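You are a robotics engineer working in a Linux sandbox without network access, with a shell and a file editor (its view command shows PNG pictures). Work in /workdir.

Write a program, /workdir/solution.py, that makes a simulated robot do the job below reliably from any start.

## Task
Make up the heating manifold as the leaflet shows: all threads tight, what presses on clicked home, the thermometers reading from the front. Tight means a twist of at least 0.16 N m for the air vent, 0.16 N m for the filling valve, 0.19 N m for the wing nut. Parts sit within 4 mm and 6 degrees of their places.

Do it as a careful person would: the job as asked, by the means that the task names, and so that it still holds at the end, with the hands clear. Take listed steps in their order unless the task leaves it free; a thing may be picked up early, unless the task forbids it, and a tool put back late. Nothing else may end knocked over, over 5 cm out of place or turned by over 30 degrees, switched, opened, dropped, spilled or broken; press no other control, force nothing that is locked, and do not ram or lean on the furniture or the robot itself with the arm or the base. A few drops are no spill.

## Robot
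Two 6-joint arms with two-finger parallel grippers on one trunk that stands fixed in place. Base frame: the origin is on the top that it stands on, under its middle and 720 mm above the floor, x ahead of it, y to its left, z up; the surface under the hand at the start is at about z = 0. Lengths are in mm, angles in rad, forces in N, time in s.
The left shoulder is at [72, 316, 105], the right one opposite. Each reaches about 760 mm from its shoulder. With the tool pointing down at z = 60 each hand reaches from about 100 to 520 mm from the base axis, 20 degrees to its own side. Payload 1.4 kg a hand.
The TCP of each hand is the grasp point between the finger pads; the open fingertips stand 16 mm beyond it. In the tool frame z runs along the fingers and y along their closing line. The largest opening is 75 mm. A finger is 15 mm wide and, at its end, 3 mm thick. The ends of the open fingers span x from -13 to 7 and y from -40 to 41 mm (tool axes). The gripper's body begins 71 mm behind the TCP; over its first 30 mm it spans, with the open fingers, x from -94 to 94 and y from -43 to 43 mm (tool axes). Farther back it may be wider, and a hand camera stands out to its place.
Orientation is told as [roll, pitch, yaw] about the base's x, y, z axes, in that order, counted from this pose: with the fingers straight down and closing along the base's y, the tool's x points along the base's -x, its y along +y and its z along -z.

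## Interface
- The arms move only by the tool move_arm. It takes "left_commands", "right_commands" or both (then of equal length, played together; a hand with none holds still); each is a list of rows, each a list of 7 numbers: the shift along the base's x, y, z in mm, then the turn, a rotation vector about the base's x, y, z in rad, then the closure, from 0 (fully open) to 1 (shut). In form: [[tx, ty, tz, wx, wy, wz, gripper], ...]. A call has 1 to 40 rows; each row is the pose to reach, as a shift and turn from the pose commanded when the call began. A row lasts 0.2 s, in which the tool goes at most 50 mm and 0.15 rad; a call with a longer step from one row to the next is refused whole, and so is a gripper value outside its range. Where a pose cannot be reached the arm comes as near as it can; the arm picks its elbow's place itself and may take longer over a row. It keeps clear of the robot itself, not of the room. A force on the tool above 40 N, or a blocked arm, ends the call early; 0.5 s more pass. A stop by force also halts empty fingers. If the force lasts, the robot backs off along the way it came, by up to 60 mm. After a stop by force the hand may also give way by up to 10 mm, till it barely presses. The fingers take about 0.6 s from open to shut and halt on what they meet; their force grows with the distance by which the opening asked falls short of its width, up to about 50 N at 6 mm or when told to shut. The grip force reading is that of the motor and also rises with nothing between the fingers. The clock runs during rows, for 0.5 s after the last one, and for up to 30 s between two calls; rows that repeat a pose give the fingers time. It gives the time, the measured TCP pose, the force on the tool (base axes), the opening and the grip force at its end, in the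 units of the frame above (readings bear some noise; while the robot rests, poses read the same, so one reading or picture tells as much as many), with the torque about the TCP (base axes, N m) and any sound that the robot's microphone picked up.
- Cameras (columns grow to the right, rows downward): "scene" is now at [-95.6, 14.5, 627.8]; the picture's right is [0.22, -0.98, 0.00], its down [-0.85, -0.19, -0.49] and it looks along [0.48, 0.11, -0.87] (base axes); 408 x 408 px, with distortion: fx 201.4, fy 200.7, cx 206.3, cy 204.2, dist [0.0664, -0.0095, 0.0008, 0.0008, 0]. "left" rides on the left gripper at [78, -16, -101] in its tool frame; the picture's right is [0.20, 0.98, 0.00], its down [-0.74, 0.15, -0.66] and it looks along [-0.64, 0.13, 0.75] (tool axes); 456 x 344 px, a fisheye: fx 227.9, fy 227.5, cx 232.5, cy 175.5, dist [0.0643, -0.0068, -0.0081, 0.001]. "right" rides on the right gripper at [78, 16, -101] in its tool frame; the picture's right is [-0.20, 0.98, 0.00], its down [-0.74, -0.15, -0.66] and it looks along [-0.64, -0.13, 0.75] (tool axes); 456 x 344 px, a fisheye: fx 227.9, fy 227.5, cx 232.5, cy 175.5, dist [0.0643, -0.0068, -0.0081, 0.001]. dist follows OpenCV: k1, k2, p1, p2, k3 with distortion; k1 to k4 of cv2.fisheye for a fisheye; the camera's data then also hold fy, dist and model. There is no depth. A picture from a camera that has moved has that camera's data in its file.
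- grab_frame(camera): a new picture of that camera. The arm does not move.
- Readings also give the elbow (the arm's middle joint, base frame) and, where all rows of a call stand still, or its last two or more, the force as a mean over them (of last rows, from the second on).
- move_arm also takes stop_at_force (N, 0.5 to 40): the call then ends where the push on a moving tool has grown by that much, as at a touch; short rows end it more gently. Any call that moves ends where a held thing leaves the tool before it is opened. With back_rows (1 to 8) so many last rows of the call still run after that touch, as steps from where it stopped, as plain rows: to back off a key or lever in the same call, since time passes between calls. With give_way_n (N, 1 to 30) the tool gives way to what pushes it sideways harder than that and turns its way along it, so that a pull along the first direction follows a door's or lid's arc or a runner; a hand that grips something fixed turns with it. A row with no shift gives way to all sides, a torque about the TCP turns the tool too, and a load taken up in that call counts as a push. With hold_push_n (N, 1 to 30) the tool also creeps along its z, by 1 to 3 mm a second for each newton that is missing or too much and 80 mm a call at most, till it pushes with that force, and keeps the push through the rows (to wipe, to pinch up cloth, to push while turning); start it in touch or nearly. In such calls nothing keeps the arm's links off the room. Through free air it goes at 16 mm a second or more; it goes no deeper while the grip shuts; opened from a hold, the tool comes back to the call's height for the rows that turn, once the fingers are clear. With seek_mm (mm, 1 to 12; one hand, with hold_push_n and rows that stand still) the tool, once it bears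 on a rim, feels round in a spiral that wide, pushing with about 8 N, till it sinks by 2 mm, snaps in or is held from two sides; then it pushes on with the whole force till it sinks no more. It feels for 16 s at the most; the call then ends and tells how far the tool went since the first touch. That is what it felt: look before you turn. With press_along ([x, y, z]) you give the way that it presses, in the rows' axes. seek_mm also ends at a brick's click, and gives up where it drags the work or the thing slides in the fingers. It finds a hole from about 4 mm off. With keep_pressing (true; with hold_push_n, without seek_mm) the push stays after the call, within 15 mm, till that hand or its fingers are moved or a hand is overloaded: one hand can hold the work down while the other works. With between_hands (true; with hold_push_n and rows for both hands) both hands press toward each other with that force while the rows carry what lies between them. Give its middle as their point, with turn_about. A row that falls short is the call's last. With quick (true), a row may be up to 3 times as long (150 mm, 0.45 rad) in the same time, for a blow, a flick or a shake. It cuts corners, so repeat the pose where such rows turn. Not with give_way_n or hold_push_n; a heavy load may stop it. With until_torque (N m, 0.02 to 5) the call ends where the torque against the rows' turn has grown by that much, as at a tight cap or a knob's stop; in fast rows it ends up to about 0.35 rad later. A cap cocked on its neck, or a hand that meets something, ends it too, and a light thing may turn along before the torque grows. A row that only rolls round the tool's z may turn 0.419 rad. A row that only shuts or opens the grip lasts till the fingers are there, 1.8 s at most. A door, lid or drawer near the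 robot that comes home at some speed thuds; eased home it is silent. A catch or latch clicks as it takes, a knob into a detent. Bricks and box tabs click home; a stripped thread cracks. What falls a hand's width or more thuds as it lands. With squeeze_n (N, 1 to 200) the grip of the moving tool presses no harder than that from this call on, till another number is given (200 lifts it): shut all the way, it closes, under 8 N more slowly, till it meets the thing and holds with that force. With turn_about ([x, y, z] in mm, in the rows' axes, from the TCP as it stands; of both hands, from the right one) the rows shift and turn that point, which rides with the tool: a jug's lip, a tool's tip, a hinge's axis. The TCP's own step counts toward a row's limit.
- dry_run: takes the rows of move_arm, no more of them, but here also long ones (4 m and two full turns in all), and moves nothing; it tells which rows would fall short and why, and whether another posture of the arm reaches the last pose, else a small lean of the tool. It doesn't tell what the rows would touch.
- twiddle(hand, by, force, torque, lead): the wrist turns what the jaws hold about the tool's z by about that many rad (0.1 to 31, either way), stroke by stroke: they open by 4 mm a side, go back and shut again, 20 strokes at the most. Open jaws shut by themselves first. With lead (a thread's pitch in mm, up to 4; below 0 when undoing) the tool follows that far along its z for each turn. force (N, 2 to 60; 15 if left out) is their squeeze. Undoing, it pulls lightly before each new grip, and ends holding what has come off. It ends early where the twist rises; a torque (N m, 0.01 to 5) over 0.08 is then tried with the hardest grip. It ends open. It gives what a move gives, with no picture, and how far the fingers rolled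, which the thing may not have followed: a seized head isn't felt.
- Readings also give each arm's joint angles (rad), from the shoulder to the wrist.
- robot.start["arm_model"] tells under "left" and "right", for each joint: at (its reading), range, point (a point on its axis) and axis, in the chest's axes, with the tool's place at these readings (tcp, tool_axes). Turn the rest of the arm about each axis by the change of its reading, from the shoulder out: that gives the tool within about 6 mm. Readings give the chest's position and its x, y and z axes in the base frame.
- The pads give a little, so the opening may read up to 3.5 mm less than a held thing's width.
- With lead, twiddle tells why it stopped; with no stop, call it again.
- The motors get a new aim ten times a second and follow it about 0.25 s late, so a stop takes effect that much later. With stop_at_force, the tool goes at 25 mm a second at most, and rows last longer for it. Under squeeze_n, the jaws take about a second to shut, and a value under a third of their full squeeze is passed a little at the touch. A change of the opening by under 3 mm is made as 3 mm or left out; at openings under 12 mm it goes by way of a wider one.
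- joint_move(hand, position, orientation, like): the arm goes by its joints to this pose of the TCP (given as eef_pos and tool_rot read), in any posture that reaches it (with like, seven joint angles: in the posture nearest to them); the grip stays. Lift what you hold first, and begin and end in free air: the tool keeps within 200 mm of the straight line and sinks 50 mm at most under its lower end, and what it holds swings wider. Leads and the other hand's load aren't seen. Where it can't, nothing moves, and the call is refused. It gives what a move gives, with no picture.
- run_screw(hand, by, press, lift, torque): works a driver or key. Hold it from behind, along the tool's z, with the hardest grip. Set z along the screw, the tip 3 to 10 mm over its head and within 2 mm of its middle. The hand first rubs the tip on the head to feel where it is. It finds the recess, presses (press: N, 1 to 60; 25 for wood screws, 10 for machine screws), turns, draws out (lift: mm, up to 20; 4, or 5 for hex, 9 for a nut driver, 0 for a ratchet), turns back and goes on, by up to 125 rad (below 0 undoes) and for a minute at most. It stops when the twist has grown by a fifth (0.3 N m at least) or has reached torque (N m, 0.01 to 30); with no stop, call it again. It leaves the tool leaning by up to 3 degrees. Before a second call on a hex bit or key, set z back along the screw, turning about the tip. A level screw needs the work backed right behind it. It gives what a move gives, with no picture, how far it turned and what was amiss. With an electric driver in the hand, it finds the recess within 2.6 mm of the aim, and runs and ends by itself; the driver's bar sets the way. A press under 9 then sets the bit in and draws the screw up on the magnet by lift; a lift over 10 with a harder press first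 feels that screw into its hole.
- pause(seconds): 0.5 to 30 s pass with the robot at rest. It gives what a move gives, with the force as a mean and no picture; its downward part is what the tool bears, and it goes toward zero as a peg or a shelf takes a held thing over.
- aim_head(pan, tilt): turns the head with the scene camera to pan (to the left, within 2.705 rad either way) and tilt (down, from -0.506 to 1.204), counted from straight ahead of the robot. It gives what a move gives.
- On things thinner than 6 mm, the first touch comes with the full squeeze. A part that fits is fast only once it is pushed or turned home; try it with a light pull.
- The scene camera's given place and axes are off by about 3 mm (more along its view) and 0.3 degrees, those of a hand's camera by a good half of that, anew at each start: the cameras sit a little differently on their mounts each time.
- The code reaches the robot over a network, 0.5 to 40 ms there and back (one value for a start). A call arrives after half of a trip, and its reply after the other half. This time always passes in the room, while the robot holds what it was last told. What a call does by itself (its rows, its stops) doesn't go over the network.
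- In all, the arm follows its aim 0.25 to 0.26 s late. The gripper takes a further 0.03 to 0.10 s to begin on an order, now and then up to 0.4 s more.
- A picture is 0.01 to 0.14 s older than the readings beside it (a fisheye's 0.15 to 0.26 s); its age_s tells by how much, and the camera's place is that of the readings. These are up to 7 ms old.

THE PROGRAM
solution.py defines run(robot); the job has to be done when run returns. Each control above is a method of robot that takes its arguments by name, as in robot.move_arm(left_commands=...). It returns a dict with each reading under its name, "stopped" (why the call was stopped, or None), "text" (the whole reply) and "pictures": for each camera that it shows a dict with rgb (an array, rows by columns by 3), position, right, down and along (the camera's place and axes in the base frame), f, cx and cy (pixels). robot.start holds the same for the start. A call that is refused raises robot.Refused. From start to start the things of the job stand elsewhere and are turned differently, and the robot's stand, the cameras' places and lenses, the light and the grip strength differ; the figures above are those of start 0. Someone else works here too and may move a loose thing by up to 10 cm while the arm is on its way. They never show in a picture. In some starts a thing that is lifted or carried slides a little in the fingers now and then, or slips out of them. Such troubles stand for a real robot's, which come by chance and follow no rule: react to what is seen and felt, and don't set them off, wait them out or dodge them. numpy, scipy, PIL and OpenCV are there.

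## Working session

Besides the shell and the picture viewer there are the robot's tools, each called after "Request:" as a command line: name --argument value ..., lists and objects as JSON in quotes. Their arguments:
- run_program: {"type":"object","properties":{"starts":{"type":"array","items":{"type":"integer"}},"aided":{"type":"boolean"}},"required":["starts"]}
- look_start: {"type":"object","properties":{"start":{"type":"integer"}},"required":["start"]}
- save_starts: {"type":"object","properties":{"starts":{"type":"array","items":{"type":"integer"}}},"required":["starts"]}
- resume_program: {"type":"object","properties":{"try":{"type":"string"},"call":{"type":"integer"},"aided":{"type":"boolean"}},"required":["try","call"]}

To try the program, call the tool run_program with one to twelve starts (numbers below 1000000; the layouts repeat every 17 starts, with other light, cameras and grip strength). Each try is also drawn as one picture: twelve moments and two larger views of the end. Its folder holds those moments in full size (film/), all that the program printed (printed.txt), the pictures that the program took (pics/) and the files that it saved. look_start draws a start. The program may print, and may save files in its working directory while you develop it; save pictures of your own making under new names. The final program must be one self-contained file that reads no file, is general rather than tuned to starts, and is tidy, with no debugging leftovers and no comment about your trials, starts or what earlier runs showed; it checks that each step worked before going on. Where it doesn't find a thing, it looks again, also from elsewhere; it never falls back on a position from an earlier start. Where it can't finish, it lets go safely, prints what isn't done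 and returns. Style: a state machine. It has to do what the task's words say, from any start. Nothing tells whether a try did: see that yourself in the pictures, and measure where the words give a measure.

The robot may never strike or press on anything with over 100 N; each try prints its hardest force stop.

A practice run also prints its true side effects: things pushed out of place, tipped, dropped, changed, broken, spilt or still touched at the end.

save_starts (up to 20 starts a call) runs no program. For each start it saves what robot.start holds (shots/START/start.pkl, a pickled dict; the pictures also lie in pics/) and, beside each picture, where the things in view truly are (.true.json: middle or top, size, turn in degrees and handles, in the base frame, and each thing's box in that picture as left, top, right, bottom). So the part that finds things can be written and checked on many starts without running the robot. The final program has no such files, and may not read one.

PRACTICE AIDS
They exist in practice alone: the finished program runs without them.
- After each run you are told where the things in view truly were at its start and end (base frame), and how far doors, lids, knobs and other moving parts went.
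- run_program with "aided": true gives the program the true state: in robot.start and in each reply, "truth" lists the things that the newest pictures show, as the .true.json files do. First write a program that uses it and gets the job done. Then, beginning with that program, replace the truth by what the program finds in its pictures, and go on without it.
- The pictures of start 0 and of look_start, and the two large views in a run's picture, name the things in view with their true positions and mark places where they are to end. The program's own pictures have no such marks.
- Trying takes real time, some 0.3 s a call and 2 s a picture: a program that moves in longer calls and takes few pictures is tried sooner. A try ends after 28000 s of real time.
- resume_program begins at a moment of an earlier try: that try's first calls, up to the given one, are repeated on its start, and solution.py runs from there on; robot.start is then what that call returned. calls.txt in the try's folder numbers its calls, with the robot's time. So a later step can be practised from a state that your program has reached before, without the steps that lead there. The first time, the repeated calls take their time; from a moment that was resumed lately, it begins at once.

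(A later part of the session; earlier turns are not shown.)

```bash
cd /workdir && cat src/c_parts.py src/j_hands.py
```

```text
# ------------------------------------------------------------------------------ the parts and the hand
# A part's frame has its origin in the middle of its underside and z up, as it sits in the finished manifold.
# The manifold's frame lies on the table between the two bars, with x away from the robot.

PLATE_TOP, RAIL_TOP, STUD_TOP = 4.0, 21.0, 81.0
BAR_X, STUD_Y, END_Y, UNIT_X = 55.0, 120.0, 160.0, 114.3
STUD_TIPS = np.array([(0, y, STUD_TOP) for y in (-STUD_Y, STUD_Y)])
CIRCUITS = (75.0, 25.0, -25.0, -75.0)
BAR_TOP, BLOCK_TOP, DIAL_TOP = 39.0, 42.0, 26.1
CLAMP_UNDER, CLAMP_TOP = 11.0, 17.0
BAR_Z = RAIL_TOP - 2.0
CLAMP_Z = BAR_Z + BAR_TOP - CLAMP_UNDER


def plate_solids():
    top = PLATE_TOP
    solids = [box(-90, 145, -150, 150, 0, top, GREY), box(30, 80, -100, 100, top, top + 0.1, RED),
              box(-80, -30, -100, 100, top, top + 0.1, BLUE)]
    for y in (-STUD_Y, STUD_Y):
        solids += [box(-84, 84, y - 10, y + 10, top, RAIL_TOP, DARK), barrel(4, RAIL_TOP, STUD_TOP, STEEL, y=y)]
        solids += [box(x - 3.5, x + 3.5, y - 10, y + 10, RAIL_TOP, 37.8, DARK) for x in (-78.4, -31.7, 31.7, 78.4)]
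    for s in (-1, 1):
        solids += [box(UNIT_X + 22.8 * s, UNIT_X + 25.5 * s, -58.5, 58.5, top, 10.3, DARK),
                   box(UNIT_X - 22.8, UNIT_X + 22.8, 55.8 * s, 58.5 * s, top, 10.3, DARK)]
    return solids


def bar_solids(colour, spigot):
    solids = [prism(chamfered(18, 18, 5) + (0, 21), 1, -133, 133, STEEL)]
    for s in (-1, 1):
        solids += [prism(chamfered(21, 21, 4.8) + (0, 21), 1, 133 * s, 181.7 * s, colour),
                   barrel(5.1, BLOCK_TOP, 51.7, BRASS, y=END_Y * s)]
    for y in CIRCUITS:
        solids += [barrel(spigot, BAR_TOP, 47.3, BRASS, y=y)]
        solids += moved([barrel(12.3, 18, 26, BRASS, sides=6), barrel(10.2, 26, 37.4, BRASS)],
                        shift(0, y, 21) @ spin(EY, -pi / 2))
    return solids + moved([barrel(14, 181.7, 200, BRASS, sides=6)], shift(z=21) @ spin(EX, -pi / 2))


def unit_solids():
    wall, top = (np.insert(chamfered(22 - e, 55 - e, 2), 2, z, 1) for e, z in ((0, 31.6), (1.1, 32.7)))
    return [prism(wall[:, :2], 2, 0, 31.6, WHITE), Solid(wall, top, WHITE), box(-8, 8, -40, 40, 32.7, 33, DARK)]


def clamp_solids():
    return [box(-78, 78, -10, 10, CLAMP_TOP - 0.4, CLAMP_TOP, GREY), barrel(5, CLAMP_TOP, CLAMP_TOP + 0.05, HOLE),
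            box(-77.9, 77.9, -9.9, 9.9, CLAMP_UNDER, CLAMP_TOP - 0.4, ANY)] + [
            box(x - 1, x + 1, -9.9, 9.9, 0, CLAMP_UNDER, ANY) for x in (-76.9, 76.9)]


def open_clamp_solids():
    """The clamp as it shows when it doesn't stand on its legs."""
    return [box(-77, 77, -10, 10, CLAMP_UNDER, CLAMP_TOP, GREY), barrel(4.8, CLAMP_UNDER - 0.05, CLAMP_TOP + 0.05, HOLE)] + [
            box(x - 1, x + 1, -10, 10, 0, CLAMP_UNDER, GREY) for x in (-76, 76)]


def nut_solids():
    wing = np.array([(7, 1.9), (16.2, 5.9), (21.9, 14.6), (20.5, 22.4), (14.2, 21.9), (7, 11)])
    return ([barrel(9, 0, 11.8, CHROME), barrel(4.35, -0.05, 11.85, CHROME)]
            + [prism(wing * (s, 1), 0, -1.9, 1.9, CHROME) for s in (-1, 1)])


def turned(colour, *profile):
    """A round body whose outline runs through these pairs of radius and height."""
    return [barrel(r0, z0, z1, colour, top=r1) for (r0, z0), (r1, z1) in zip(profile, profile[1:])]


def thermometer_solids(colour):
    return ([barrel(10, 0, 10.8, ANY)] + turned(colour, (20, 10.8), (20, 24.4), (18.5, 25.9))
            + [barrel(17.3, 25.9, DIAL_TOP, WHITE)])


def open_thermometer_solids(colour):
    """The thermometer as it shows when it doesn't stand on its socket."""
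    socket = [barrel(6.3, -0.05, 0, HOLE), barrel(13.3, 0, 1.2, STEEL), barrel(12.8, 1.2, 10.8, colour)]
    return socket + thermometer_solids(colour)[1:]


METER = ([barrel(13.2, 0, 7, RED)] + turned(RED, (13.8, 7), (13.8, 16.4), (12, 18.3))
         + [barrel(7.8, 18.3, 53.7, ANY), barrel(8.3, 53.7, 55.9, RED)])
ACTUATOR = ([barrel(17.8, 0, 9.7, GREY)] + turned(WHITE, (17.2, 9.7), (20, 12.4), (20, 42.8), (16.7, 46.1))
            + [barrel(10.5, 46.1, 49, BLUE)])
VALVE = [barrel(13.7, 0, 21.4, BRASS, sides=6), barrel(14.9, 23.6, 42.2, BLUE)]
VENT = ([barrel(13, 0, 12.4, BRASS, sides=6)] + turned(BRASS, (13.3, 12.4), (16.5, 15.6), (16.5, 47.1), (14.8, 48.8))
        + [barrel(4.7, 48.8, 57, DARK)])
LEAFLET = Shape(moved([box(0, 303, -211, 211, -3, 0, WHITE)], spin(EY, -pi / 3)), 6)


def grasp(point, azimuth, tilt, depth, roll=0.0):
    """The tool pose that has this point of a part between the pads, depth behind the fingertips."""
    return (shift(*point) @ spin(EZ, azimuth) @ pose(R=TOOL_DOWN) @ spin(EY, tilt) @ spin(EX, roll)
            @ shift(depth / 4 - 2, 0, depth - FINGERTIP))


class Kind:
    """One sort of part: its shape, how it can lie, where it can be held, and how it is joined.

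    keys are points with a telling colour, patches its red and blue pieces. holds are (point, azimuth of the closing
    line, width, depth); the azimuth is None where the part is round. turns is the number of ways round that it may sit.
    heights are how far over its seat it rests on the rim, and how far at most once it has entered. leans are the tilts
    of its axis in which it can lie, the steady one first, and topple is the tilt, in steps of GRASP_STEP, from which it
    just rights itself when it is stood up. margin is the least gap between the fingers and what stands out beside a
    hold, and beyond how much too far from the camera the held part is apt to be seen. askew lists the turns about the
    upright and the rolls with which a long part can still be taken. forms are this kind and its fallen ones.
    """

    def __init__(self, name, count, solids, keys, holds, joint, turns, heights, leans=(), topple=0.0, weight=0.6,
                 margin=0.0, beyond=0.0, askew=((0,), (-0.45, -0.3, -0.15, 0.15, 0.3, 0.45))):
        self.name, self.count, self.keys, self.joint, (self.entry, self.lodged) = name, count, keys, joint, heights
        self.shape, self.weight, self.beyond = Shape(solids, 1.5 if leans else 2.5), weight, beyond
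        self.size, self.proper, self.forms = self.shape.high - self.shape.low, self, [self]
        self.middle = np.array([0, 0, self.size[2] / 2])
        self.skin = self.shape.skin(260)
        self.patches = [self.shape.skin(80, list(run)) for colour, run in
                        itertools.groupby(range(len(solids)), lambda k: solids[k].colour) if colour in (RED, BLUE)]
        self.round = holds[0][1] is None
        self.turns = np.array([spin(EZ, 2 * pi * k / turns) for k in range(turns)])
        self.alike, self.dial = self.round and turns > 1, self.round and turns == 1
        self.mix_ups = [np.eye(4)] if self.round or turns == 2 else [np.eye(4), spin(EZ, pi)] if turns == 1 else self.turns[:12:2]
        self.rests = [np.eye(4)] + [self.turned_over(spin(EY, lean)) for lean in leans]
        self.leaning_costs = 4 * (np.arange(math.ceil(topple) + 1) / max(topple, 1)) ** 1.5
        self.hull = spread_out(np.vstack([self.shape.corners[::3], self.skin[0]]), 150, 7)
        self._list_grasps(holds, margin, *askew)

    def turned_over(self, turn):
        """The pose in which it touches the bench when it is turned about its middle."""
        T = turn @ shift(*-self.middle)
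        return shift(z=-apply(T, self.shape.corners)[:, 2].min()) @ T

    def _list_grasps(self, holds, margin, skews, rolls):
        """Tool poses in the part's frame. Those that differ only by a turn of a round part share a family.

        A loose grasp takes a lying part from any side, or a long one askew; it is only good for fetching a far part.
        first is the first grasp of each family, steeper the family that is one step nearer to the part's axis.
        """
        def clear(G, width):
            return self.shape.distance(apply(G, hand_balls('right', width + 5 + 2 * margin)[:, :3])).min() > margin

        lies = len(self.rests) > 1
        rows, steps, around, skin = [], 18 if lies else 8, np.arange(24) * pi / 12, self.shape.skin(2000)[0]
        for (point, azimuth, width, depth), k in itertools.product(holds, range(-steps, steps + 1)):
            family = len(rows)
            for a in around if azimuth is None else (azimuth, azimuth + pi):
                G = grasp(point, a, k * GRASP_STEP, depth)
                if self.round or clear(G, width):
                    rows.append((G, width, family if self.alike else len(rows), False))
        point, azimuth, _, depth = holds[0]
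        if lies:
            point, depth, azimuths, rolls = apply(self.rests[-1], self.middle), 6, around, (0, -0.15, 0.15)
        else:
            azimuths = () if self.round else np.add.outer((azimuth, azimuth + pi), skews).ravel()
        for a, tilt, roll in itertools.product(azimuths, 0.855 * np.sin(np.linspace(-1.4, 1.4, 15)), rolls):
            G = inverse(self.rests[-1]) @ grasp(point, a, tilt, depth, roll)
            p = apply(inverse(G), skin)
            width = 2 * math.ceil(np.abs(p[(np.abs(p[:, 0]) < (30 if lies else 7)) & (p[:, 2] < FINGERTIP + 2), 1]).max() - 0.3)
            lift = max(0.0, 1 - apply(self.rests[-1] @ G, hand_balls('right', width + 16)[:8, :3])[:, 2].min())
            if width < OPEN - 14 and lift < 4 and (lies or clear(G, width)):
                rows.append((inverse(self.rests[-1]) @ shift(z=lift) @ self.rests[-1] @ G, width, len(rows), True))
        self.grasps, self.widths, family, self.loose = (np.array(column) for column in zip(*rows))
        _, self.first, self.family = np.unique(family, return_index=True, return_inverse=True)
        self.steeper = np.arange(len(self.first))
        if lies:
            firm = np.nonzero(~self.loose[self.first])[0]
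            axes = self.grasps[self.first[firm], :3, :3]
            tilted = axes @ np.array([rotation(EY * -np.sign(round(R[2, 0], 6)) * GRASP_STEP) for R in axes])
            self.steeper[firm] = firm[np.linalg.norm(tilted[:, None] - axes, axis=(2, 3)).argmin(1)]

    def levelled(self, T):
        """The same pose, but for a turn about the part's own axis that can't be seen."""
        if abs(T[2, 2]) > 0.7 or not (self.round or T[2, 0] > 0):
            return T
        return T @ spin(EZ, math.atan2(-T[2, 1], -T[2, 0]) if self.round else pi)


class Fallen(Kind):
    """A part of the proper kind that has fallen over by this turn, so that it can't be fitted. z is up as it lies.

    It is set right by tipping it about a level axis, in one or more goes. The first of the angles is that in which it
    then comes to rest, the outcome; it may be let go at any of them. tips are its poses then, as seen from the outcome.
    """

    def __init__(self, proper, how, solids, turn, keys, holds, turns, axis, angles):
        corners = Shape(moved(solids, turn)).corners
        T = shift(*-(corners.min(0) + corners.max(0) * (1, 1, 0)) * (0.5, 0.5, 1)) @ turn
        super().__init__(f'{proper.name} {how}', proper.count, moved(solids, T), keys, holds, 'lay', turns, (0, 0),
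                         weight=proper.weight)
        self.proper, self.forms = proper, proper.forms
        self.forms.append(self)
        self.outcome, self.tips = self.turned_over(spin(axis, angles[0])), []
        for angle in angles:
            T = self.turned_over(spin(axis, angle))
            pivot = self.shape.corners[np.argmin(apply(T, self.shape.corners)[:, 2])]
            self.tips.append(inverse(self.outcome) @ shift(*apply(self.outcome - T, pivot)[:2]) @ T)


SIDE = {'right': 1, 'left': -1}
OPEN = 75.0
FINGERTIP, GRASP_STEP = 15.0, pi / 24
FINGER = ((14.2, -3.2, 7.1, -0.3, 2.7), (7.5, -11.8, 6.7, 0.0, 4.0), (-11.1, -28.6, 6.7, 0.9, 6.3),
          (-44.2, -56.1, 7.2, 2.4, 17.8), (-68.0, -85.0, 10.0, 3.0, 23.0))
TOOL_DOWN = np.diag([-1.0, 1.0, -1.0])
CAMERA = np.array([86.0, 17.0, -110.0])


def finger_rings(opening, s):
    """Cross-sections of a finger; FINGER lists height, back, front, inner face and thickness of each."""
    return np.array([[(back, s * (opening / 2 + inner + t * thick), z), (front, s * (opening / 2 + inner + u * thick), z)][k]
                     for z, back, front, inner, thick in FINGER
                     for k, t, u in ((0, 0, 0), (1, 0, 0), (1, 0, 1), (0, 0.8, 0))]).reshape(-1, 4, 3)


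@functools.lru_cache(None)
def hand_shape(opening):
    solids = [box(-94, 16, -46, 46, -95, -68, HAND, edges=False), barrel(30, -170, -95, HAND, x=-44, edges=False)]
    for s in (-1, 1):
        rings = finger_rings(opening, s)
        solids += [Solid(rings[k], rings[k + 1], HAND, edges=k < 3) for k in range(len(rings) - 1)]
    return Shape(solids)


@functools.lru_cache(None)
def hand_balls(hand, opening):
    """Balls (x, y, z, radius in the tool's frame) that stand for the hand in tests of clearance."""
    balls = []
    for s in (-1, 1):
        rings = finger_rings(opening, s)
        for level in (0, 1, 1.4, 1.8, 2.2, 2.6, 3, 3.5, 4):
            k = min(int(level), 3)
            a, b, c, d = rings[k] + (level - k) * (rings[k + 1] - rings[k])
            across = np.linspace(0, 1, 2 if level < 1 else 3 if level < 2 else 4)[:, None]
            balls += [(*p, 0) for p in [*(a + across * (b - a)), *(d + across * (c - d))] + [(a + d) / 2] * (level > 2)]
    balls += [(x, y, -81, r) for x, r in ((-91, 18), (-42, 12), (-2, 12)) for y in (r - 44, 0, 44 - r)]
    balls += [(-44, 0, z, 32) for z in (-115, -150)]
    lens = CAMERA * (1, SIDE[hand], 1)
    balls += [(*lens, 19)] + [(*(lens + t * ((-14, 0, -125) - lens)), 9) for t in (0.35, 0.65)]
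    return np.array(balls)


def bar_kind(name, colour, spigot):
    return Kind(name, 1, bar_solids(colour, spigot), [((0, y, 21), colour) for y in (-157, 157)],
                [((0, 0, 27.5), pi / 2, 36, 8)], 'lay', 1, (18, 4.8), weight=6.8, margin=3.5)


def thermometer_kind(name, colour):
    return Kind(name, 1, thermometer_solids(colour), [((0, 0, 26), WHITE)], [((0, 0, 19), None, 40, 8)],
                'press', 1, (10.8, 9.2))


KINDS = {kind.name: kind for kind in (
    bar_kind('red bar', RED, 7.5), bar_kind('blue bar', BLUE, 11.7),
    Kind('control unit', 1, unit_solids(), [((0, 0, 33), DARK)], [((0, 0, 22), pi / 2, 44, 10)],
         'press', 2, (6.3, 4.7), weight=2.2),
    Kind('clamp', 2, clamp_solids(), [((0, 0, 17), GREY)], [((0, 0, 15), 0, 20, 8)], 'lay', 2, (23.4, 6),
         askew=((-0.75, -0.5, -0.25, 0.25, 0.5, 0.75), (-0.1, 0, 0.1))),
    Kind('actuator', 4, ACTUATOR, [((0, 0, 27), WHITE)], [((0, 0, 28), None, 40, 9)], 'press', 24, (10, 5.8), [1.58], 3),
    thermometer_kind('red thermometer', RED), thermometer_kind('blue thermometer', BLUE),
    Kind('air vent', 1, VENT, [((0, 0, 30), BRASS)], [((0, 0, 31), None, 33, 9)],
         'screw', 24, (9.7, 4.3), [1.58], 1.5, beyond=1.1),
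    Kind('filling valve', 1, VALVE, [((0, 0, 33), BLUE)], [((0, 0, 32), None, 30, 8)],
         'screw', 24, (9.9, 4.3), [pi / 2], 2, beyond=1.6),
    Kind('flow meter', 4, METER, [((0, 0, 9), RED)], [((0, 0, 12.5), None, 28, 7)],
         'press', 24, (9.3, 4.7), [1.71], 2, beyond=0.8),
    Kind('wing nut', 2, nut_solids(), [((0, 0, 8), CHROME)], [((0, 0, 16.8), 0, 44, 5), ((0, 0, 7.5), pi / 2, 18, 5)],
         'screw', 24, (17.6, 12), [2.0, pi / 2], 4))}


def add_fallen_forms():
    over, on_side, quarter = spin(EY, pi), spin(EX, pi / 2), (pi / 2, 1.43, 1.3)
    clamp, solids = KINDS['clamp'], open_clamp_solids()
    Fallen(clamp, 'on its back', solids, over, [((0, 0, 6), GREY)], [((x, 0, 5), 0, 20, 4) for x in (-60, 60)], 2,
           EY, (pi, 2.3, 2.15, 2.0, 1.9))
    Fallen(clamp, 'on its side', solids, on_side, [((0, -5.5, 20), GREY)], [((0, -5.5, 15), 0, 6, 7)], 1, EX, (pi / 2, 0.6))
    box_, solids = KINDS['control unit'], unit_solids()
    for how, turn, height, width, holds_turns, angles in (('on its back', over, 33, 44, 2, (pi / 2, 1.45)),
                                                           ('on its side', spin(EY, pi / 2), 44, 33, 1, (pi / 2, 1.45))):
        Fallen(box_, how, solids, turn, [((0, 0, height), WHITE)], [((0, y, height - 12), pi / 2, width, 10) for y in (-35, 35)],
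               holds_turns, EX, angles)
    Fallen(box_, 'on end', solids, on_side, [((0, 0, 110), WHITE)], [((0, 0, 90), pi / 2, 44, 10)], 1, EX, (-pi / 2, -1.2, -0.8))
    for name, colour in (('red thermometer', RED), ('blue thermometer', BLUE)):
        gauge, solids = KINDS[name], open_thermometer_solids(colour)
        Fallen(gauge, 'on its face', solids, over, [((x, 0, 15), colour) for x in (-16, 16)], [((0, 0, 10), None, 40, 6)], 24,
               EY, quarter)
        Fallen(gauge, 'on edge', solids, spin(EY, pi / 2), [((5, 0, 40), colour)], [((5, 0, 21), 0, 40, 8)], 1,
               EY, [-a for a in quarter])
        Fallen(gauge, 'leaning', solids, spin(EY, 1.01), [((-8, 0, 37.6), colour)], [((3, 0, 21), 0, 40, 8)], 1, EY, (-1.01, -0.8))
    for name, solids, keys, hold in (('actuator', ACTUATOR[:-1] + [barrel(10.5, 46.1, 49, ANY)], [((0, 0, 22), WHITE)], ((0, 0, 24), None, 40, 9)),
                                     ('filling valve', VALVE, [((0, 0, 33), BRASS)], ((0, 0, 13), None, 30, 7))):
        Fallen(KINDS[name], 'upside down', solids, over, keys, [hold], 24, EY, (pi / 2, 1.3, 1.05))


add_fallen_forms()


# ------------------------------------------------------------------------------------- handling parts

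PAD = np.array([0.0, 0.0, 8.0])
GRASP_SLACK = np.array([1.8, 1.8, 2, 0.06, 0.06, 0.05])
WIDE_SPANS, NARROW_SPANS = (14, 9, 6, 4, 2.5, 2), (6, 4, 2.5, 2)


def dial_upright(part, picture, T):
    """The pose T of a part; that of a thermometer is turned to suit its dial, if the picture shows that clearly."""
    if not part.kind.dial:
        return T
    turned, clarity = dial_heading(picture, T)
    log('   dial', clarity, 'turn', difference(turned, T)[5])
    return turned if clarity > (0.3 if length(difference(turned, T)) < 0.12 else 0.45) else T


class Handling(Bench):
    """Taking parts up and setting them down, guided by the hand's camera."""

    def remeasure(self, part, picture, spans, reaches=()):
        """Fits a part anew where it is thought to lie, or else within one of these reaches of that, in any of its forms.

        Says whether it is there, or may be, being hidden.
        """
        kind, bodies = part.kind, self.room.bodies(part)
        others = picture.hand + in_camera(picture, bodies)

        def quality(found):
            return found.fit.support * colour_share(picture, found.kind, found.fit.pose, others)[0] * (found.fit.count > 14)

        def within(reach):
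            return lambda p: np.linalg.norm((p - part.middle)[:, :2], axis=1) < reach

        def credit(found):
            return quality(found) - 0.03 * self.room.afloat(found) + 0.08 * (found.kind is kind)

        best = first = max((Sweep(picture, None).measure(kind, part.pose @ turn, others, spans) for turn in kind.mix_ups), key=quality)
        hidden = colour_share(picture, kind, inverse(picture.pose) @ part.pose, others)[1] < 0.45
        forms = kind.forms if (part.upset or kind.round) and self.room.afloat(part) < 15 else [kind]
        doubtful = 1.0 if part.upset else 0.7 if len(forms) + len(kind.rests) > 2 else 0.3
        for reach, enough in zip(reaches, (doubtful, 0.3)):
            if quality(best) < enough and not hidden:
                sweep, floor = Sweep(picture, bodies), self.room.floor(part.middle)
                rivals = [[best] * (form is best.kind) + sweep.parts(form, within(reach), bodies, 3, floor, 2 + reach / 50)
                          for form in forms]
                rivals = [max(some, key=lambda f: quality(f) * math.sqrt(f.fit.count) * (1.15 if f is first else 1))
                          for some in rivals if some]
                best = max((f for f in rivals if f.kind is best.kind or quality(f) > 0.55), key=credit)
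                log('   forms', [(f.kind.name, round(quality(f), 2), round(self.room.afloat(f), 1)) for f in rivals]) if len(forms) > 1 else 0  # dev
        log('   remeasure', kind.name, 'q', quality(best), 'first', quality(first), 'hidden', hidden, 'n', best.fit.count, 'moved', difference(best.pose, part.pose))
        if quality(best) < 0.3:
            return hidden
        kind = part.kind = best.kind
        part.shape, part.picture, part.merit = kind.shape, None, max(part.merit, quality(best))
        part.pose = dial_upright(part, picture, best.pose)
        if not kind.round and part.rest is not kind.rests[0]:
            level = part.settled(part.middle + EZ)
            part.pose = shift(*(part.middle - apply(level, kind.middle))) @ level
        return True

    def locate(self, part, picture):
        """Measures a part and its loose neighbours in a picture from close by; says whether it may be there."""
        for other in self.room.loose():
            if other is not part and length(other.middle - part.middle) < 110:
                self.remeasure(other, picture, (9, 6, 4, 2.5, 2))
        return self.remeasure(part, picture, WIDE_SPANS, (35, 140) if part.place is None else ())

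    def forget(self, part, near):
        """Gives up a part that is not where it was thought to be; it is to be sought near this point."""
        self.room.parts.remove(part)
        self.trail = near
        if part.place is not None:
            part.place.part, part.place = None, None

    def lose(self, arm):
        """Looks below the hand for the load that has slipped out of it."""
        part, arm.load = arm.load, None
        arm.back_off(25, part.kind.widths[0] + 22)
        self.find_again(arm, part, arm.tool()[:3, 3])

    def find_again(self, arm, part, near):
        """Looks how a part has come to lie that has left the fingers near this point."""
        self.forget(part, near * (1, 1, 0))
        self.take_in(arm.look(), [part.kind.proper])
        log('   LOST', part.kind.name, self.trail, [(p.kind.name, p.middle.round(), round(p.merit, 2)) for p in self.room.loose(part.kind.proper)])

    def take_hold(self, move):
        """Closes the fingers on the move's part. If its looks keep changing with the view, it is taken as planned."""
        arm, part, kind = move.arm, move.part, move.part.kind
        grasps, width = kind.grasps[kind.family == kind.family[move.number]], kind.widths[move.number]
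        expected, planned = part.pose, part.pose @ kind.grasps[move.number]

        def nearest_grasp():
            grip = min(grasps, key=lambda G: length((part.pose @ G - planned)[:3, :3]))
            if kind.round or part.rest is kind.rests[0]:
                return grip
            tips = apply(part.pose @ grip, hand_balls(arm.hand, round(width))[:, :3])[:, 2].min() - self.room.floor(part.middle)
            return grip @ shift(z=np.clip(tips + 1.2, 0, 5.5))

        self.hover(arm, planned, HOVER, move.opening)
        if not (self.locate(part, arm.look()) or self.room.doubted(part) or part.place and part.place.threaded):
            self.room.phantoms.append(part)
            self.forget(part, part.middle)
            raise Trouble(f'the {kind.name} is not where it was')
        if part.kind is not kind:
            raise Trouble(f'what was taken for the {kind.name} is the {part.kind.name}')
        if length(difference(part.pose @ nearest_grasp(), planned) / np.repeat([16, 0.3], 3)) > 1:
            part.surprises, step = part.surprises + 1, (part.middle - apply(expected, kind.middle)) * (1, 1, 0)
            if part.surprises % 4 or length(step) > 8:
                raise Trouble(f'the {kind.name} lies otherwise than thought')
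            part.pose = shift(*step) @ expected
        arm.approach(part.pose @ nearest_grasp(), PAD, GRASP_SLACK, 7)
        self.remeasure(part, arm.look(), NARROW_SPANS)
        grip = nearest_grasp()
        goal = part.pose @ grip
        arm.steer(goal, PAD, GRASP_SLACK)
        above = arm.lower(apply(goal, PAD)[2], PAD)
        off = difference(inverse(arm.tool()) @ goal, np.eye(4))
        if above > 6:
            log('  blocked', kind.name, 'above', above, 'F', arm.push)
            part.failures.append((arm.hand, goal))
            self.planner.barred.append((arm, arm.joints(goal)))
            arm.rise(HOVER - min(above, 25))
            raise Trouble(f'the hand does not get down to the {kind.name}')
        arm.grip(0)
        log('  grip', kind.name, 'above', above, 'off', off, 'width', arm.width, 'of', width, 'loose', kind.loose[move.number], 'F', arm.push)
        arm.firm = not kind.loose[move.number]
        if not (width - 6 if arm.firm else 4) < arm.width < width + 4:
            part.failures.append((arm.hand, goal))
            empty = arm.width < 4
            arm.grip(move.opening)
            arm.rise(HOVER)
            if empty and part.merit < 0.35 or len(part.failures) > 3:
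                self.room.phantoms.append(part)
                self.forget(part, part.middle)
            raise Trouble(f'the fingers did not close on the {kind.name} as they should')
        if not arm.firm and len(kind.rests) == 1:
            grip = min(kind.grasps[~kind.loose], key=lambda G: length((G - grip)[:3, :3]))
        part.picture, part.views, part.surprises = None, [], 0
        arm.load, arm.held = part, shift(off[0], 0, off[2]) @ spin(EY, off[4]) @ inverse(grip)

    def measure_hold(self, arm, picture, doubting=False):
        """Measures how a firmly held load sits in the fingers; unless it is on its seat, it may have slid far."""
        if arm.width < 3:
            raise Slipped(f'the {arm.load.kind.name} has slipped out of the fingers')
        if not arm.firm:
            return
        kind, to_camera = arm.load.kind, inverse(arm.mount)
        others = picture.hand + in_camera(picture, self.room.bodies())

        def fitted(T, give, spans):
            lever = apply(to_camera, PAD) - T[:3, 3]
            prior = information([give, 0.5, give, 0.012, give / 35, 0.012], to_camera[:3, :3], lever)
            twist = np.r_[0, 0, 0, T[:3, 2]] * 0.1 * (kind.joint == 'screw' and not kind.round)
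            return fit_edges(picture, kind.shape, T, np.linalg.inv(np.linalg.inv(prior) + np.outer(twist, twist)), others, spans=spans)

        fit = first = fitted(to_camera @ arm.held, 1.5, (10, 7, 4, 2.5, 2))
        if doubting or fit.support < 0.65 and arm.load.place is None:
            slides = [shift(x, 0, z) @ shift(*PAD) @ spin(EY, turn) @ shift(*-PAD)
                      for turn in (0, -0.3, 0.3) for x in (0, -8, 8) for z in (-6, 0, 7, 14)]
            fits = sorted((fitted(to_camera @ slide @ arm.held, 6, (14, 9, 5)) for slide in slides), key=lambda f: -f.count)
            fits = [fit] + [fitted(f.pose, 3, (7, 4, 2.5, 2)) for f in fits[:6]]
            fit = max(fits, key=lambda f: f.count * (1.5 - 0.3 * doubting if f is first else 1) * (f.support > 0.45 or f is first))
        log('   hold', kind.name, 'sup', fit.support, 'first', first.support, 'n', fit.count, 'moved', difference(arm.mount @ fit.pose, arm.held), 'w', arm.width)
        if fit.support > 0.42:
            arm.held = arm.mount @ inverse(picture.pose) @ dial_upright(arm.load, picture, picture.pose @ fit.pose)

    def carry(self, arm, targets, final, height):
        """Takes the load to this height over the best of the targets, and gives the number of that."""
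        for _ in range(4):
            k, _ = self.planner.placing(arm, arm.load, targets, inverse(arm.held), arm.width, final, 60)
            if k is None:
                break
            try:
                self.hover(arm, targets[k] @ inverse(arm.held), height)
                return k
            except NoWay:
                continue
        raise NoWay(f'there is no room to set the {arm.load.kind.name} down')

    @staticmethod
    def let_go(arm, T):
        """Opens the fingers on a part that rests at T, and leaves it."""
        arm.load.pose, arm.load = T, None
        arm.grip(arm.width + 16)
        arm.rise(HOVER)

    @staticmethod
    def landed(arm, poses):
        """These poses of the load, lowered till it, or else a finger, meets the bench."""
        balls = hand_balls(arm.hand, round(arm.width + 12))
        fingers = apply(inverse(arm.held), balls[balls[:, 2] > -2, :3])
        lowest = np.minimum(apply(poses, arm.load.shape.corners)[..., 2].min(1), apply(poses, fingers)[..., 2].min(1) + 1)
        return np.array([shift(z=-z) @ T for z, T in zip(lowest, poses)])

    def lay_down(self, arm, stops):
        """Sets the load down on the bench in one of these poses, or near one."""
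        part, random = arm.load, self.planner.random
        slack = np.array([4, 4, 2, 0.03, 0.03, min(0.1, 8 / part.kind.size.max())])
        stops = self.landed(arm, stops)
        try:
            k = self.carry(arm, stops, False, 30)
        except NoWay:
            steps = random.uniform(-1, 1, (60, 6)) * (12, 12, 0, 0, 0, 0.15)
            stops = np.array([nudged(stops[random.integers(len(stops))], step) for step in steps])
            stops = stops[self.planner.margins(part, stops) > 4]
            k = self.carry(arm, stops, False, 30)
        part.stays.append(stops[k])
        self.measure_hold(arm, arm.look())
        stop, point = self.landed(arm, stops[k:k + 1])[0], apply(arm.held, part.kind.middle)
        goal = stop @ inverse(arm.held)
        arm.approach(goal, point, slack, 8)
        miss = arm.steer(goal, point, slack)
        above = arm.lower(apply(goal, point)[2] - 2, point)
        log('  set down', part.kind.name, 'miss', miss, 'above', above, 'F', arm.push, 'lean', angle_between(stop[:3, 2], EZ))
        part.pose, part.failures = arm.tool() @ arm.held, []
        self.let_go(arm, part.settled(part.middle + EZ))
        if part.kind is part.kind.proper:
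            self.locate(part, arm.look())
        else:
            self.find_again(arm, part, apply(stop, part.kind.middle))
```

```bash
cd /workdir && for s in 60 56; do echo "=== $s"; grep -E "TESTS|DROP|LOST|forms|HELD PROPER|PLAN|TROUBLE|EXCEPTION|  grip" runs/021_start$s/log.txt | sed 's/np.float64//g; s/array//g' | cut -c1-230; done
```

```text
=== 60
 439 299 TESTS [np.str_('left clamp'), np.str_('blue thermometer'), np.str_('red thermometer'), np.str_('actuator 1'), np.str_('filling valve'), np.str_('red bar'), np.str_('control unit')]
 439 299 PLAN left clamp [437 -356 8.53] merit 0.968 right cost 0.13947824 final True tilt 0.262
 452 307   grip clamp above -1.17 off [0.4 -1.6 -1.4|0.004 0.013 0.006] width 19.2 of 20 loose False F 0.06
 454 309 HELD PROPER clamp drops 0
 466 313 DROP clamp forced tilt 1.16 at [329 -524 84.9]
 471 318    LOST clamp [323 -511 0] [('clamp', ([ 295., -403.,    9.]), 0.15), ('clamp', ([ 338., -554.,    9.]), (0.49)), ('clamp on its side', ([ 426., -695.,   10.]), (0.12))]
 471 318 PLAN left clamp [338 -554 8.53] merit 0.495 right cost 15.629579 final False tilt 0.197
 484 323    forms [('clamp', (0.68), (6.5)), ('clamp on its back', (0.79), (1.0))]
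 484 323 TROUBLE what was taken for the clamp is the clamp on its back
 484 357 PLAN left clamp [358 -547 7.5] merit 0.795 right cost 9.433847 final False tilt 0.025
 498 362    forms [('clamp', (0.74), (4.3)), ('clamp on its back', (0.78), (1.6))]
 507 367   grip clamp on its back above 0.274 off [0.9 -0.1 0.3|-0.017 0.012 -0.009] width 19.2 of 20 loose False F -0.22
 524 378    LOST clamp on its back [205 -550 0] [('clamp on its side', ([ 426., -695.,   10.]), (0.12)), ('clamp', ([ 294., -408.,    9.]), (0.84)), ('clamp on its back', ([ 215., -549.,    9.]), (0.51)), ('clamp on its back', ([ 
 524 403 PLAN left clamp [215 -549 8.53] merit 0.507 right cost 3.4332976 final False tilt 0.524
 538 408    forms [('clamp', (0.9), (5.2)), ('clamp on its back', (0.88), (1.9))]
 550 415   grip clamp on its back above 1.11 off [-1.8 -0.1 0.3|0.034 0.001 0.003] width 19.2 of 20 loose False F -0.02
 576 428    LOST clamp on its back [255 342 0] [('clamp on its side', ([ 426., -695.,   10.]), (0.12)), ('clamp', ([ 294., -408.,    9.]), (0.84)), ('clamp on its back', ([ 324., -410.,    9.]), (0.15))]
 576 428 NO PLAN left clamp [([ 294.259, -408.486,    8.525])]
 584 478 PLAN left clamp [295 -407 8.53] merit 0.613 right cost 3.4351296 final False tilt 0.524
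 593 482    forms [('clamp on its back', (0.89), (0.3))]
 602 487   grip clamp on its back above 1.33 off [-1.0 -0.5 0.9|-0.046 -0.017 -0.007] width 19.4 of 20 loose False F 0.42
 622 498    LOST clamp on its back [466 -546 0] [('clamp', ([ 307., -433.,    9.]), (0.65))]
 622 498 PLAN left clamp [307 -433 8.73] merit 0.648 right cost 0.13655776 final True tilt 0.262
 628 502    forms [('clamp', (0.0), (0.2))]
 628 502    forms [('clamp', (0.62), (3.3)), ('clamp on its back', (0.67), (1.0)), ('clamp on its side', (0.48), (2.1))]
 628 502 TROUBLE what was taken for the clamp is the clamp on its back
 628 533 PLAN left clamp [427 -525 7.5] merit 0.669 right cost 8.883269 final False tilt 0.002
 637 537    forms [('clamp', (0.78), (6.5)), ('clamp on its back', (0.73), (2.2))]
 644 541   grip clamp on its back above 1.04 off [-0.4 -0.2 1.0|-0.000 -0.004 -0.002] width 19.2 of 20 loose False F -0.2
 659 552    LOST clamp on its back [280 -450 0] [('clamp', ([ 523., -602.,    9.]), (0.24)), ('clamp on its back', ([ 278., -447.,    9.]), (0.66))]
 659 577 PLAN left clamp [278 -447 8.53] merit 0.657 right cost 3.434998 final False tilt 0.524
 673 582    forms [('clamp', (0.79), (0.7)), ('clamp on its back', (0.91), (4.1))]
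 683 588   grip clamp on its back above 0.336 off [-1.2 -1.0 -0.3|-0.025 -0.006 -0.024] width 19.2 of 20 loose False F -0.12
 702 599    LOST clamp on its back [447 -525 0] [('clamp', ([ 523., -602.,    9.]), (0.24))]
 702 599 PLAN left clamp [523 -602 8.53] merit 0.238 right cost 3.093619 final True tilt 0.654
 710 603    forms [('clamp', (0.0), (0.0))]
 710 603    forms [('clamp', (0.34), (0.5)), ('clamp on its back', (0.45), (0.6))]
 710 603 TROUBLE the clamp lies otherwise than thought
 710 603 PLAN left clamp [590 -655 8.05] merit 0.34 right cost 17.439533 final False tilt 0.797
 716 607    forms [('clamp', (0.13), (0.5))]
 716 607    forms [('clamp', (0.13), (0.5))]
 716 607 TROUBLE the clamp is not where it was
 716 607 NO PLAN left clamp []
 725 615 PLAN left clamp [415 -521 8.53] merit 0.724 right cost 4.6363125 final False tilt 0
 730 619    forms [('clamp', (0.93), (1.7))]
 738 624   grip clamp above 0.38 off [-0.5 0.7 0.4|0.004 0.012 0.004] width 19.2 of 20 loose False F -0.21
 740 626 HELD PROPER clamp drops 1
 746 629 DROP clamp real tilt 0.017 at [228 -151 124]
 752 634    LOST clamp [227 -152 0] [('clamp on its back', ([ 386., -521.,    9.]), 0.15), ('clamp on its back', ([ 250., -169.,    9.]), (0.76))]
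 752 667 PLAN left clamp [250 -169 8.53] merit 0.763 right cost 9.848167 final False tilt 0
 760 671    forms [('clamp', (0.66), (2.4)), ('clamp on its back', (0.86), (0.3))]
 768 676   grip clamp on its back above 0.368 off [-0.6 -1.4 0.4|-0.017 0.037 0.011] width 19.2 of 20 loose False F -0.03
 792 690    LOST clamp on its back [155 -550 0] [('clamp on its back', ([ 386., -521.,    9.]), 0.15), ('clamp on its back', ([ 164., -548.,    9.]), (0.59))]
 792 720 PLAN left clamp [164 -548 8.53] merit 0.592 right cost 3.435286 final False tilt 0.524
 800 724    forms [('clamp', (0.91), (4.2)), ('clamp on its back', (0.93), (2.9))]
 810 730   grip clamp on its back above 1.26 off [-1.7 -0.3 0.5|0.035 0.010 -0.009] width 19.2 of 20 loose False F 0.15
 831 742    LOST clamp on its back [422 -475 0] [('clamp on its back', ([ 386., -521.,    9.]), 0.15)]
 831 774 PLAN left clamp [386 -521 8.63] merit 0.15 right cost 8.390138 final False tilt 0.001
 842 778    forms [('clamp on its back', (0.0), (0.1))]
 842 778    forms [('clamp on its back', (0.0), (0.1))]
 842 778 TROUBLE the clamp on its back is not where it was
 842 778 NO PLAN left clamp []
 862 794 NO PLAN left clamp [([ 375.954, -452.619,   10.   ])]
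 868 798 NO PLAN left clamp [([ 397.732, -444.944,    8.525])]
 873 802 PLAN left clamp [445 -461 8.53] merit 0.352 right cost 12.946323 final False tilt 0
 879 806    forms [('clamp', (0.05), (0.1))]
 879 806    forms [('clamp', (0.05), (0.1))]
 879 806 TROUBLE the clamp is not where it was
 879 806 NO PLAN left clamp [([ 364.797, -438.825,    8.525])]
 884 831 PLAN left clamp [378 -455 8.53] merit 0.633 right cost 8.355253 final False tilt 0
 895 835    forms [('clamp on its back', (0.17), (0.0)), ('clamp on its side', (0.64), (0.2))]
 895 835 TROUBLE what was taken for the clamp on its back is the clamp on its side
 895 835 NO PLAN left clamp [([ 396.833, -457.137,    9.766])]
 902 839 NO PLAN left clamp [([ 374.721, -450.921,   10.   ])]
 908 843 NO PLAN left clamp [([ 375.523, -452.215,   10.   ])]
 933 859 PLAN left clamp [307 -443 8.53] merit 0.372 right cost 0.1367023 final True tilt 0.262
 937 863    forms [('clamp', (0.06), (0.1))]
 937 863    forms [('clamp', (0.06), (0.1)), ('clamp on its side', (0.42), (0.3))]
 937 863 TROUBLE the clamp is not where it was
 937 863 PLAN left clamp [127 -678 8.53] merit 0.163 right cost 0.1367023 final True tilt 0.262
 942 867    forms [('clamp', (0.0), (0.0))]
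 942 867    forms [('clamp', (0.0), (0.0))]
 942 867 TROUBLE the clamp is not where it was
=== 56
 275 165 TESTS [np.str_('left clamp'), np.str_('blue thermometer'), np.str_('red thermometer'), np.str_('control unit'), np.str_('red bar'), np.str_('filling valve'), np.str_('actuator 1')]
 275 165 PLAN left clamp [445 -113 8.53] merit 0.859 right cost 5.1575584 final False tilt 0
 292 177   grip clamp above 0.586 off [0.8 -2.4 0.6|0.002 0.006 0.002] width 19.1 of 20 loose False F 0.48
 294 179 HELD PROPER clamp drops 0
 301 182 DROP clamp forced tilt 1.15 at [406 -201 86.1]
 306 187    LOST clamp [394 -199 0] [('clamp', ([ 427., -235.,    9.]), (0.43)), ('clamp', ([ 586., -215.,    9.]), (0.16)), ('clamp on its back', ([ 456., -218.,    9.]), (0.63))]
 306 198 PLAN left clamp [427 -235 8.53] merit 0.435 right cost 7.6274123 final False tilt 0
 315 202    forms [('clamp', (0.35), (0.1))]
 326 209   grip clamp above -0.203 off [0.7 -1.3 -0.2|-0.021 0.014 0.006] width 0 of 20 loose False F -0.27
 329 211 TROUBLE the fingers did not close on the clamp as they should
 329 220 PLAN left clamp [456 -214 6.85] merit 0.8 right cost 11.536715 final False tilt 0.005
 345 230   grip clamp on its back above 2.44 off [1.5 0.6 2.4|-0.006 0.034 -0.002] width 19.1 of 20 loose False F -1.16
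 362 242    LOST clamp on its back [455 -125 0] [('clamp', ([ 434., -242.,    9.]), (0.51)), ('clamp', ([ 586., -215.,    9.]), (0.16)), ('clamp', ([ 449., -120.,    9.]), (0.41))]
 362 242 PLAN left clamp [449 -120 8.53] merit 0.414 left cost 1.1037356 final True tilt 0.524
 376 248    forms [('clamp', (0.68), (5.8)), ('clamp on its back', (0.73), (0.9))]
 376 248 TROUBLE what was taken for the clamp is the clamp on its back
 376 248 PLAN left clamp [441 -111 9.4] merit 0.732 left cost 7.737158 final False tilt 0.786
 380 252    forms [('clamp on its back', (0.68), (0.3))]
 394 260   grip clamp on its back above 3.51 off [1.5 0.8 2.9|-0.023 0.074 0.013] width 19.1 of 20 loose False F -0.36
 396 262 TROUBLE there is no room to set the clamp on its back down
 411 272    LOST clamp on its back [355 -175 0] [('clamp', ([ 434., -242.,    9.]), (0.51)), ('clamp', ([ 586., -215.,    9.]), (0.16))]
 411 272 NO PLAN left clamp [([ 434.214, -242.07 ,    8.525])]
 424 288 PLAN left clamp [344 -173 8.53] merit 0.733 right cost 12.650636 final False tilt 0
 436 292    forms [('clamp', (0.62), (2.9)), ('clamp on its back', (0.83), (1.6))]
 444 297   grip clamp on its back above 0.729 off [0.8 -0.8 0.7|0.007 0.008 -0.004] width 19.1 of 20 loose False F 0.18
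 461 310    LOST clamp on its back [355 -225 0] [('clamp', ([ 601., -213.,    9.]), (0.76)), ('clamp on its back', ([ 625., -194.,    9.]), (0.49)), ('clamp on its back', ([ 348., -239.,    9.]), (0.51))]
 461 321 PLAN left clamp [348 -239 8.53] merit 0.513 right cost 4.0372977 final False tilt 0.524
 473 326    forms [('clamp', (0.72), (4.7)), ('clamp on its back', (0.94), (1.9))]
 483 332   grip clamp on its back above 1.78 off [0.0 -0.8 2.1|0.026 0.008 0.017] width 19.1 of 20 loose False F 1.38
 500 343    LOST clamp on its back [491 -129 0] [('clamp', ([ 601., -213.,    9.]), (0.76)), ('clamp on its back', ([ 625., -194.,    9.]), (0.49))]
 500 343 NO PLAN left clamp [([ 601.233, -213.336,    8.525]), ([ 625.397, -193.515,    8.525])]
 507 359 PLAN left clamp [596 -265 8.53] merit 0.415 right cost 23.683264 final False tilt 0.15
 522 367   grip clamp on its back above -2.05 off [1.6 2.1 -1.8|-0.000 0.001 -0.008] width 0 of 22 loose True F -0.62
 526 369 TROUBLE the fingers did not close on the clamp on its back as they should
 526 379 PLAN left clamp [596 -265 8.53] merit 0.415 right cost 21.354801 final False tilt 0.15
 546 389   grip clamp on its back above 0.493 off [-0.8 -0.0 0.5|-0.006 0.003 -0.015] width 0 of 22 loose True F 0.23
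 550 391 TROUBLE the fingers did not close on the clamp on its back as they should
 550 401 PLAN left clamp [596 -265 8.53] merit 0.415 right cost 21.681341 final False tilt 0.504
 570 411   grip clamp on its back above -2.17 off [-0.1 1.4 -2.3|-0.003 0.002 0.012] width 0 of 22 loose True F -0.03
 574 413 TROUBLE the fingers did not close on the clamp on its back as they should
 574 425 PLAN left clamp [596 -265 8.53] merit 0.415 right cost 24.354801 final False tilt 0.15
 600 438   grip clamp on its back above 0.867 off [-1.9 -0.3 1.0|0.002 0.011 -0.013] width 0 of 22 loose True F 0.19
 603 440 TROUBLE the fingers did not close on the clamp on its back as they should
 603 440 NO PLAN left clamp [([ 600.994, -215.471,    5.617])]
 609 456 PLAN left clamp [603 -212 8.53] merit 0.603 right cost 23.701038 final False tilt 0.15
 618 460    forms [('clamp', (0.67), (1.3)), ('clamp on its back', (0.58), (1.9))]
 618 460 TROUBLE what was taken for the clamp on its back is the clamp
```

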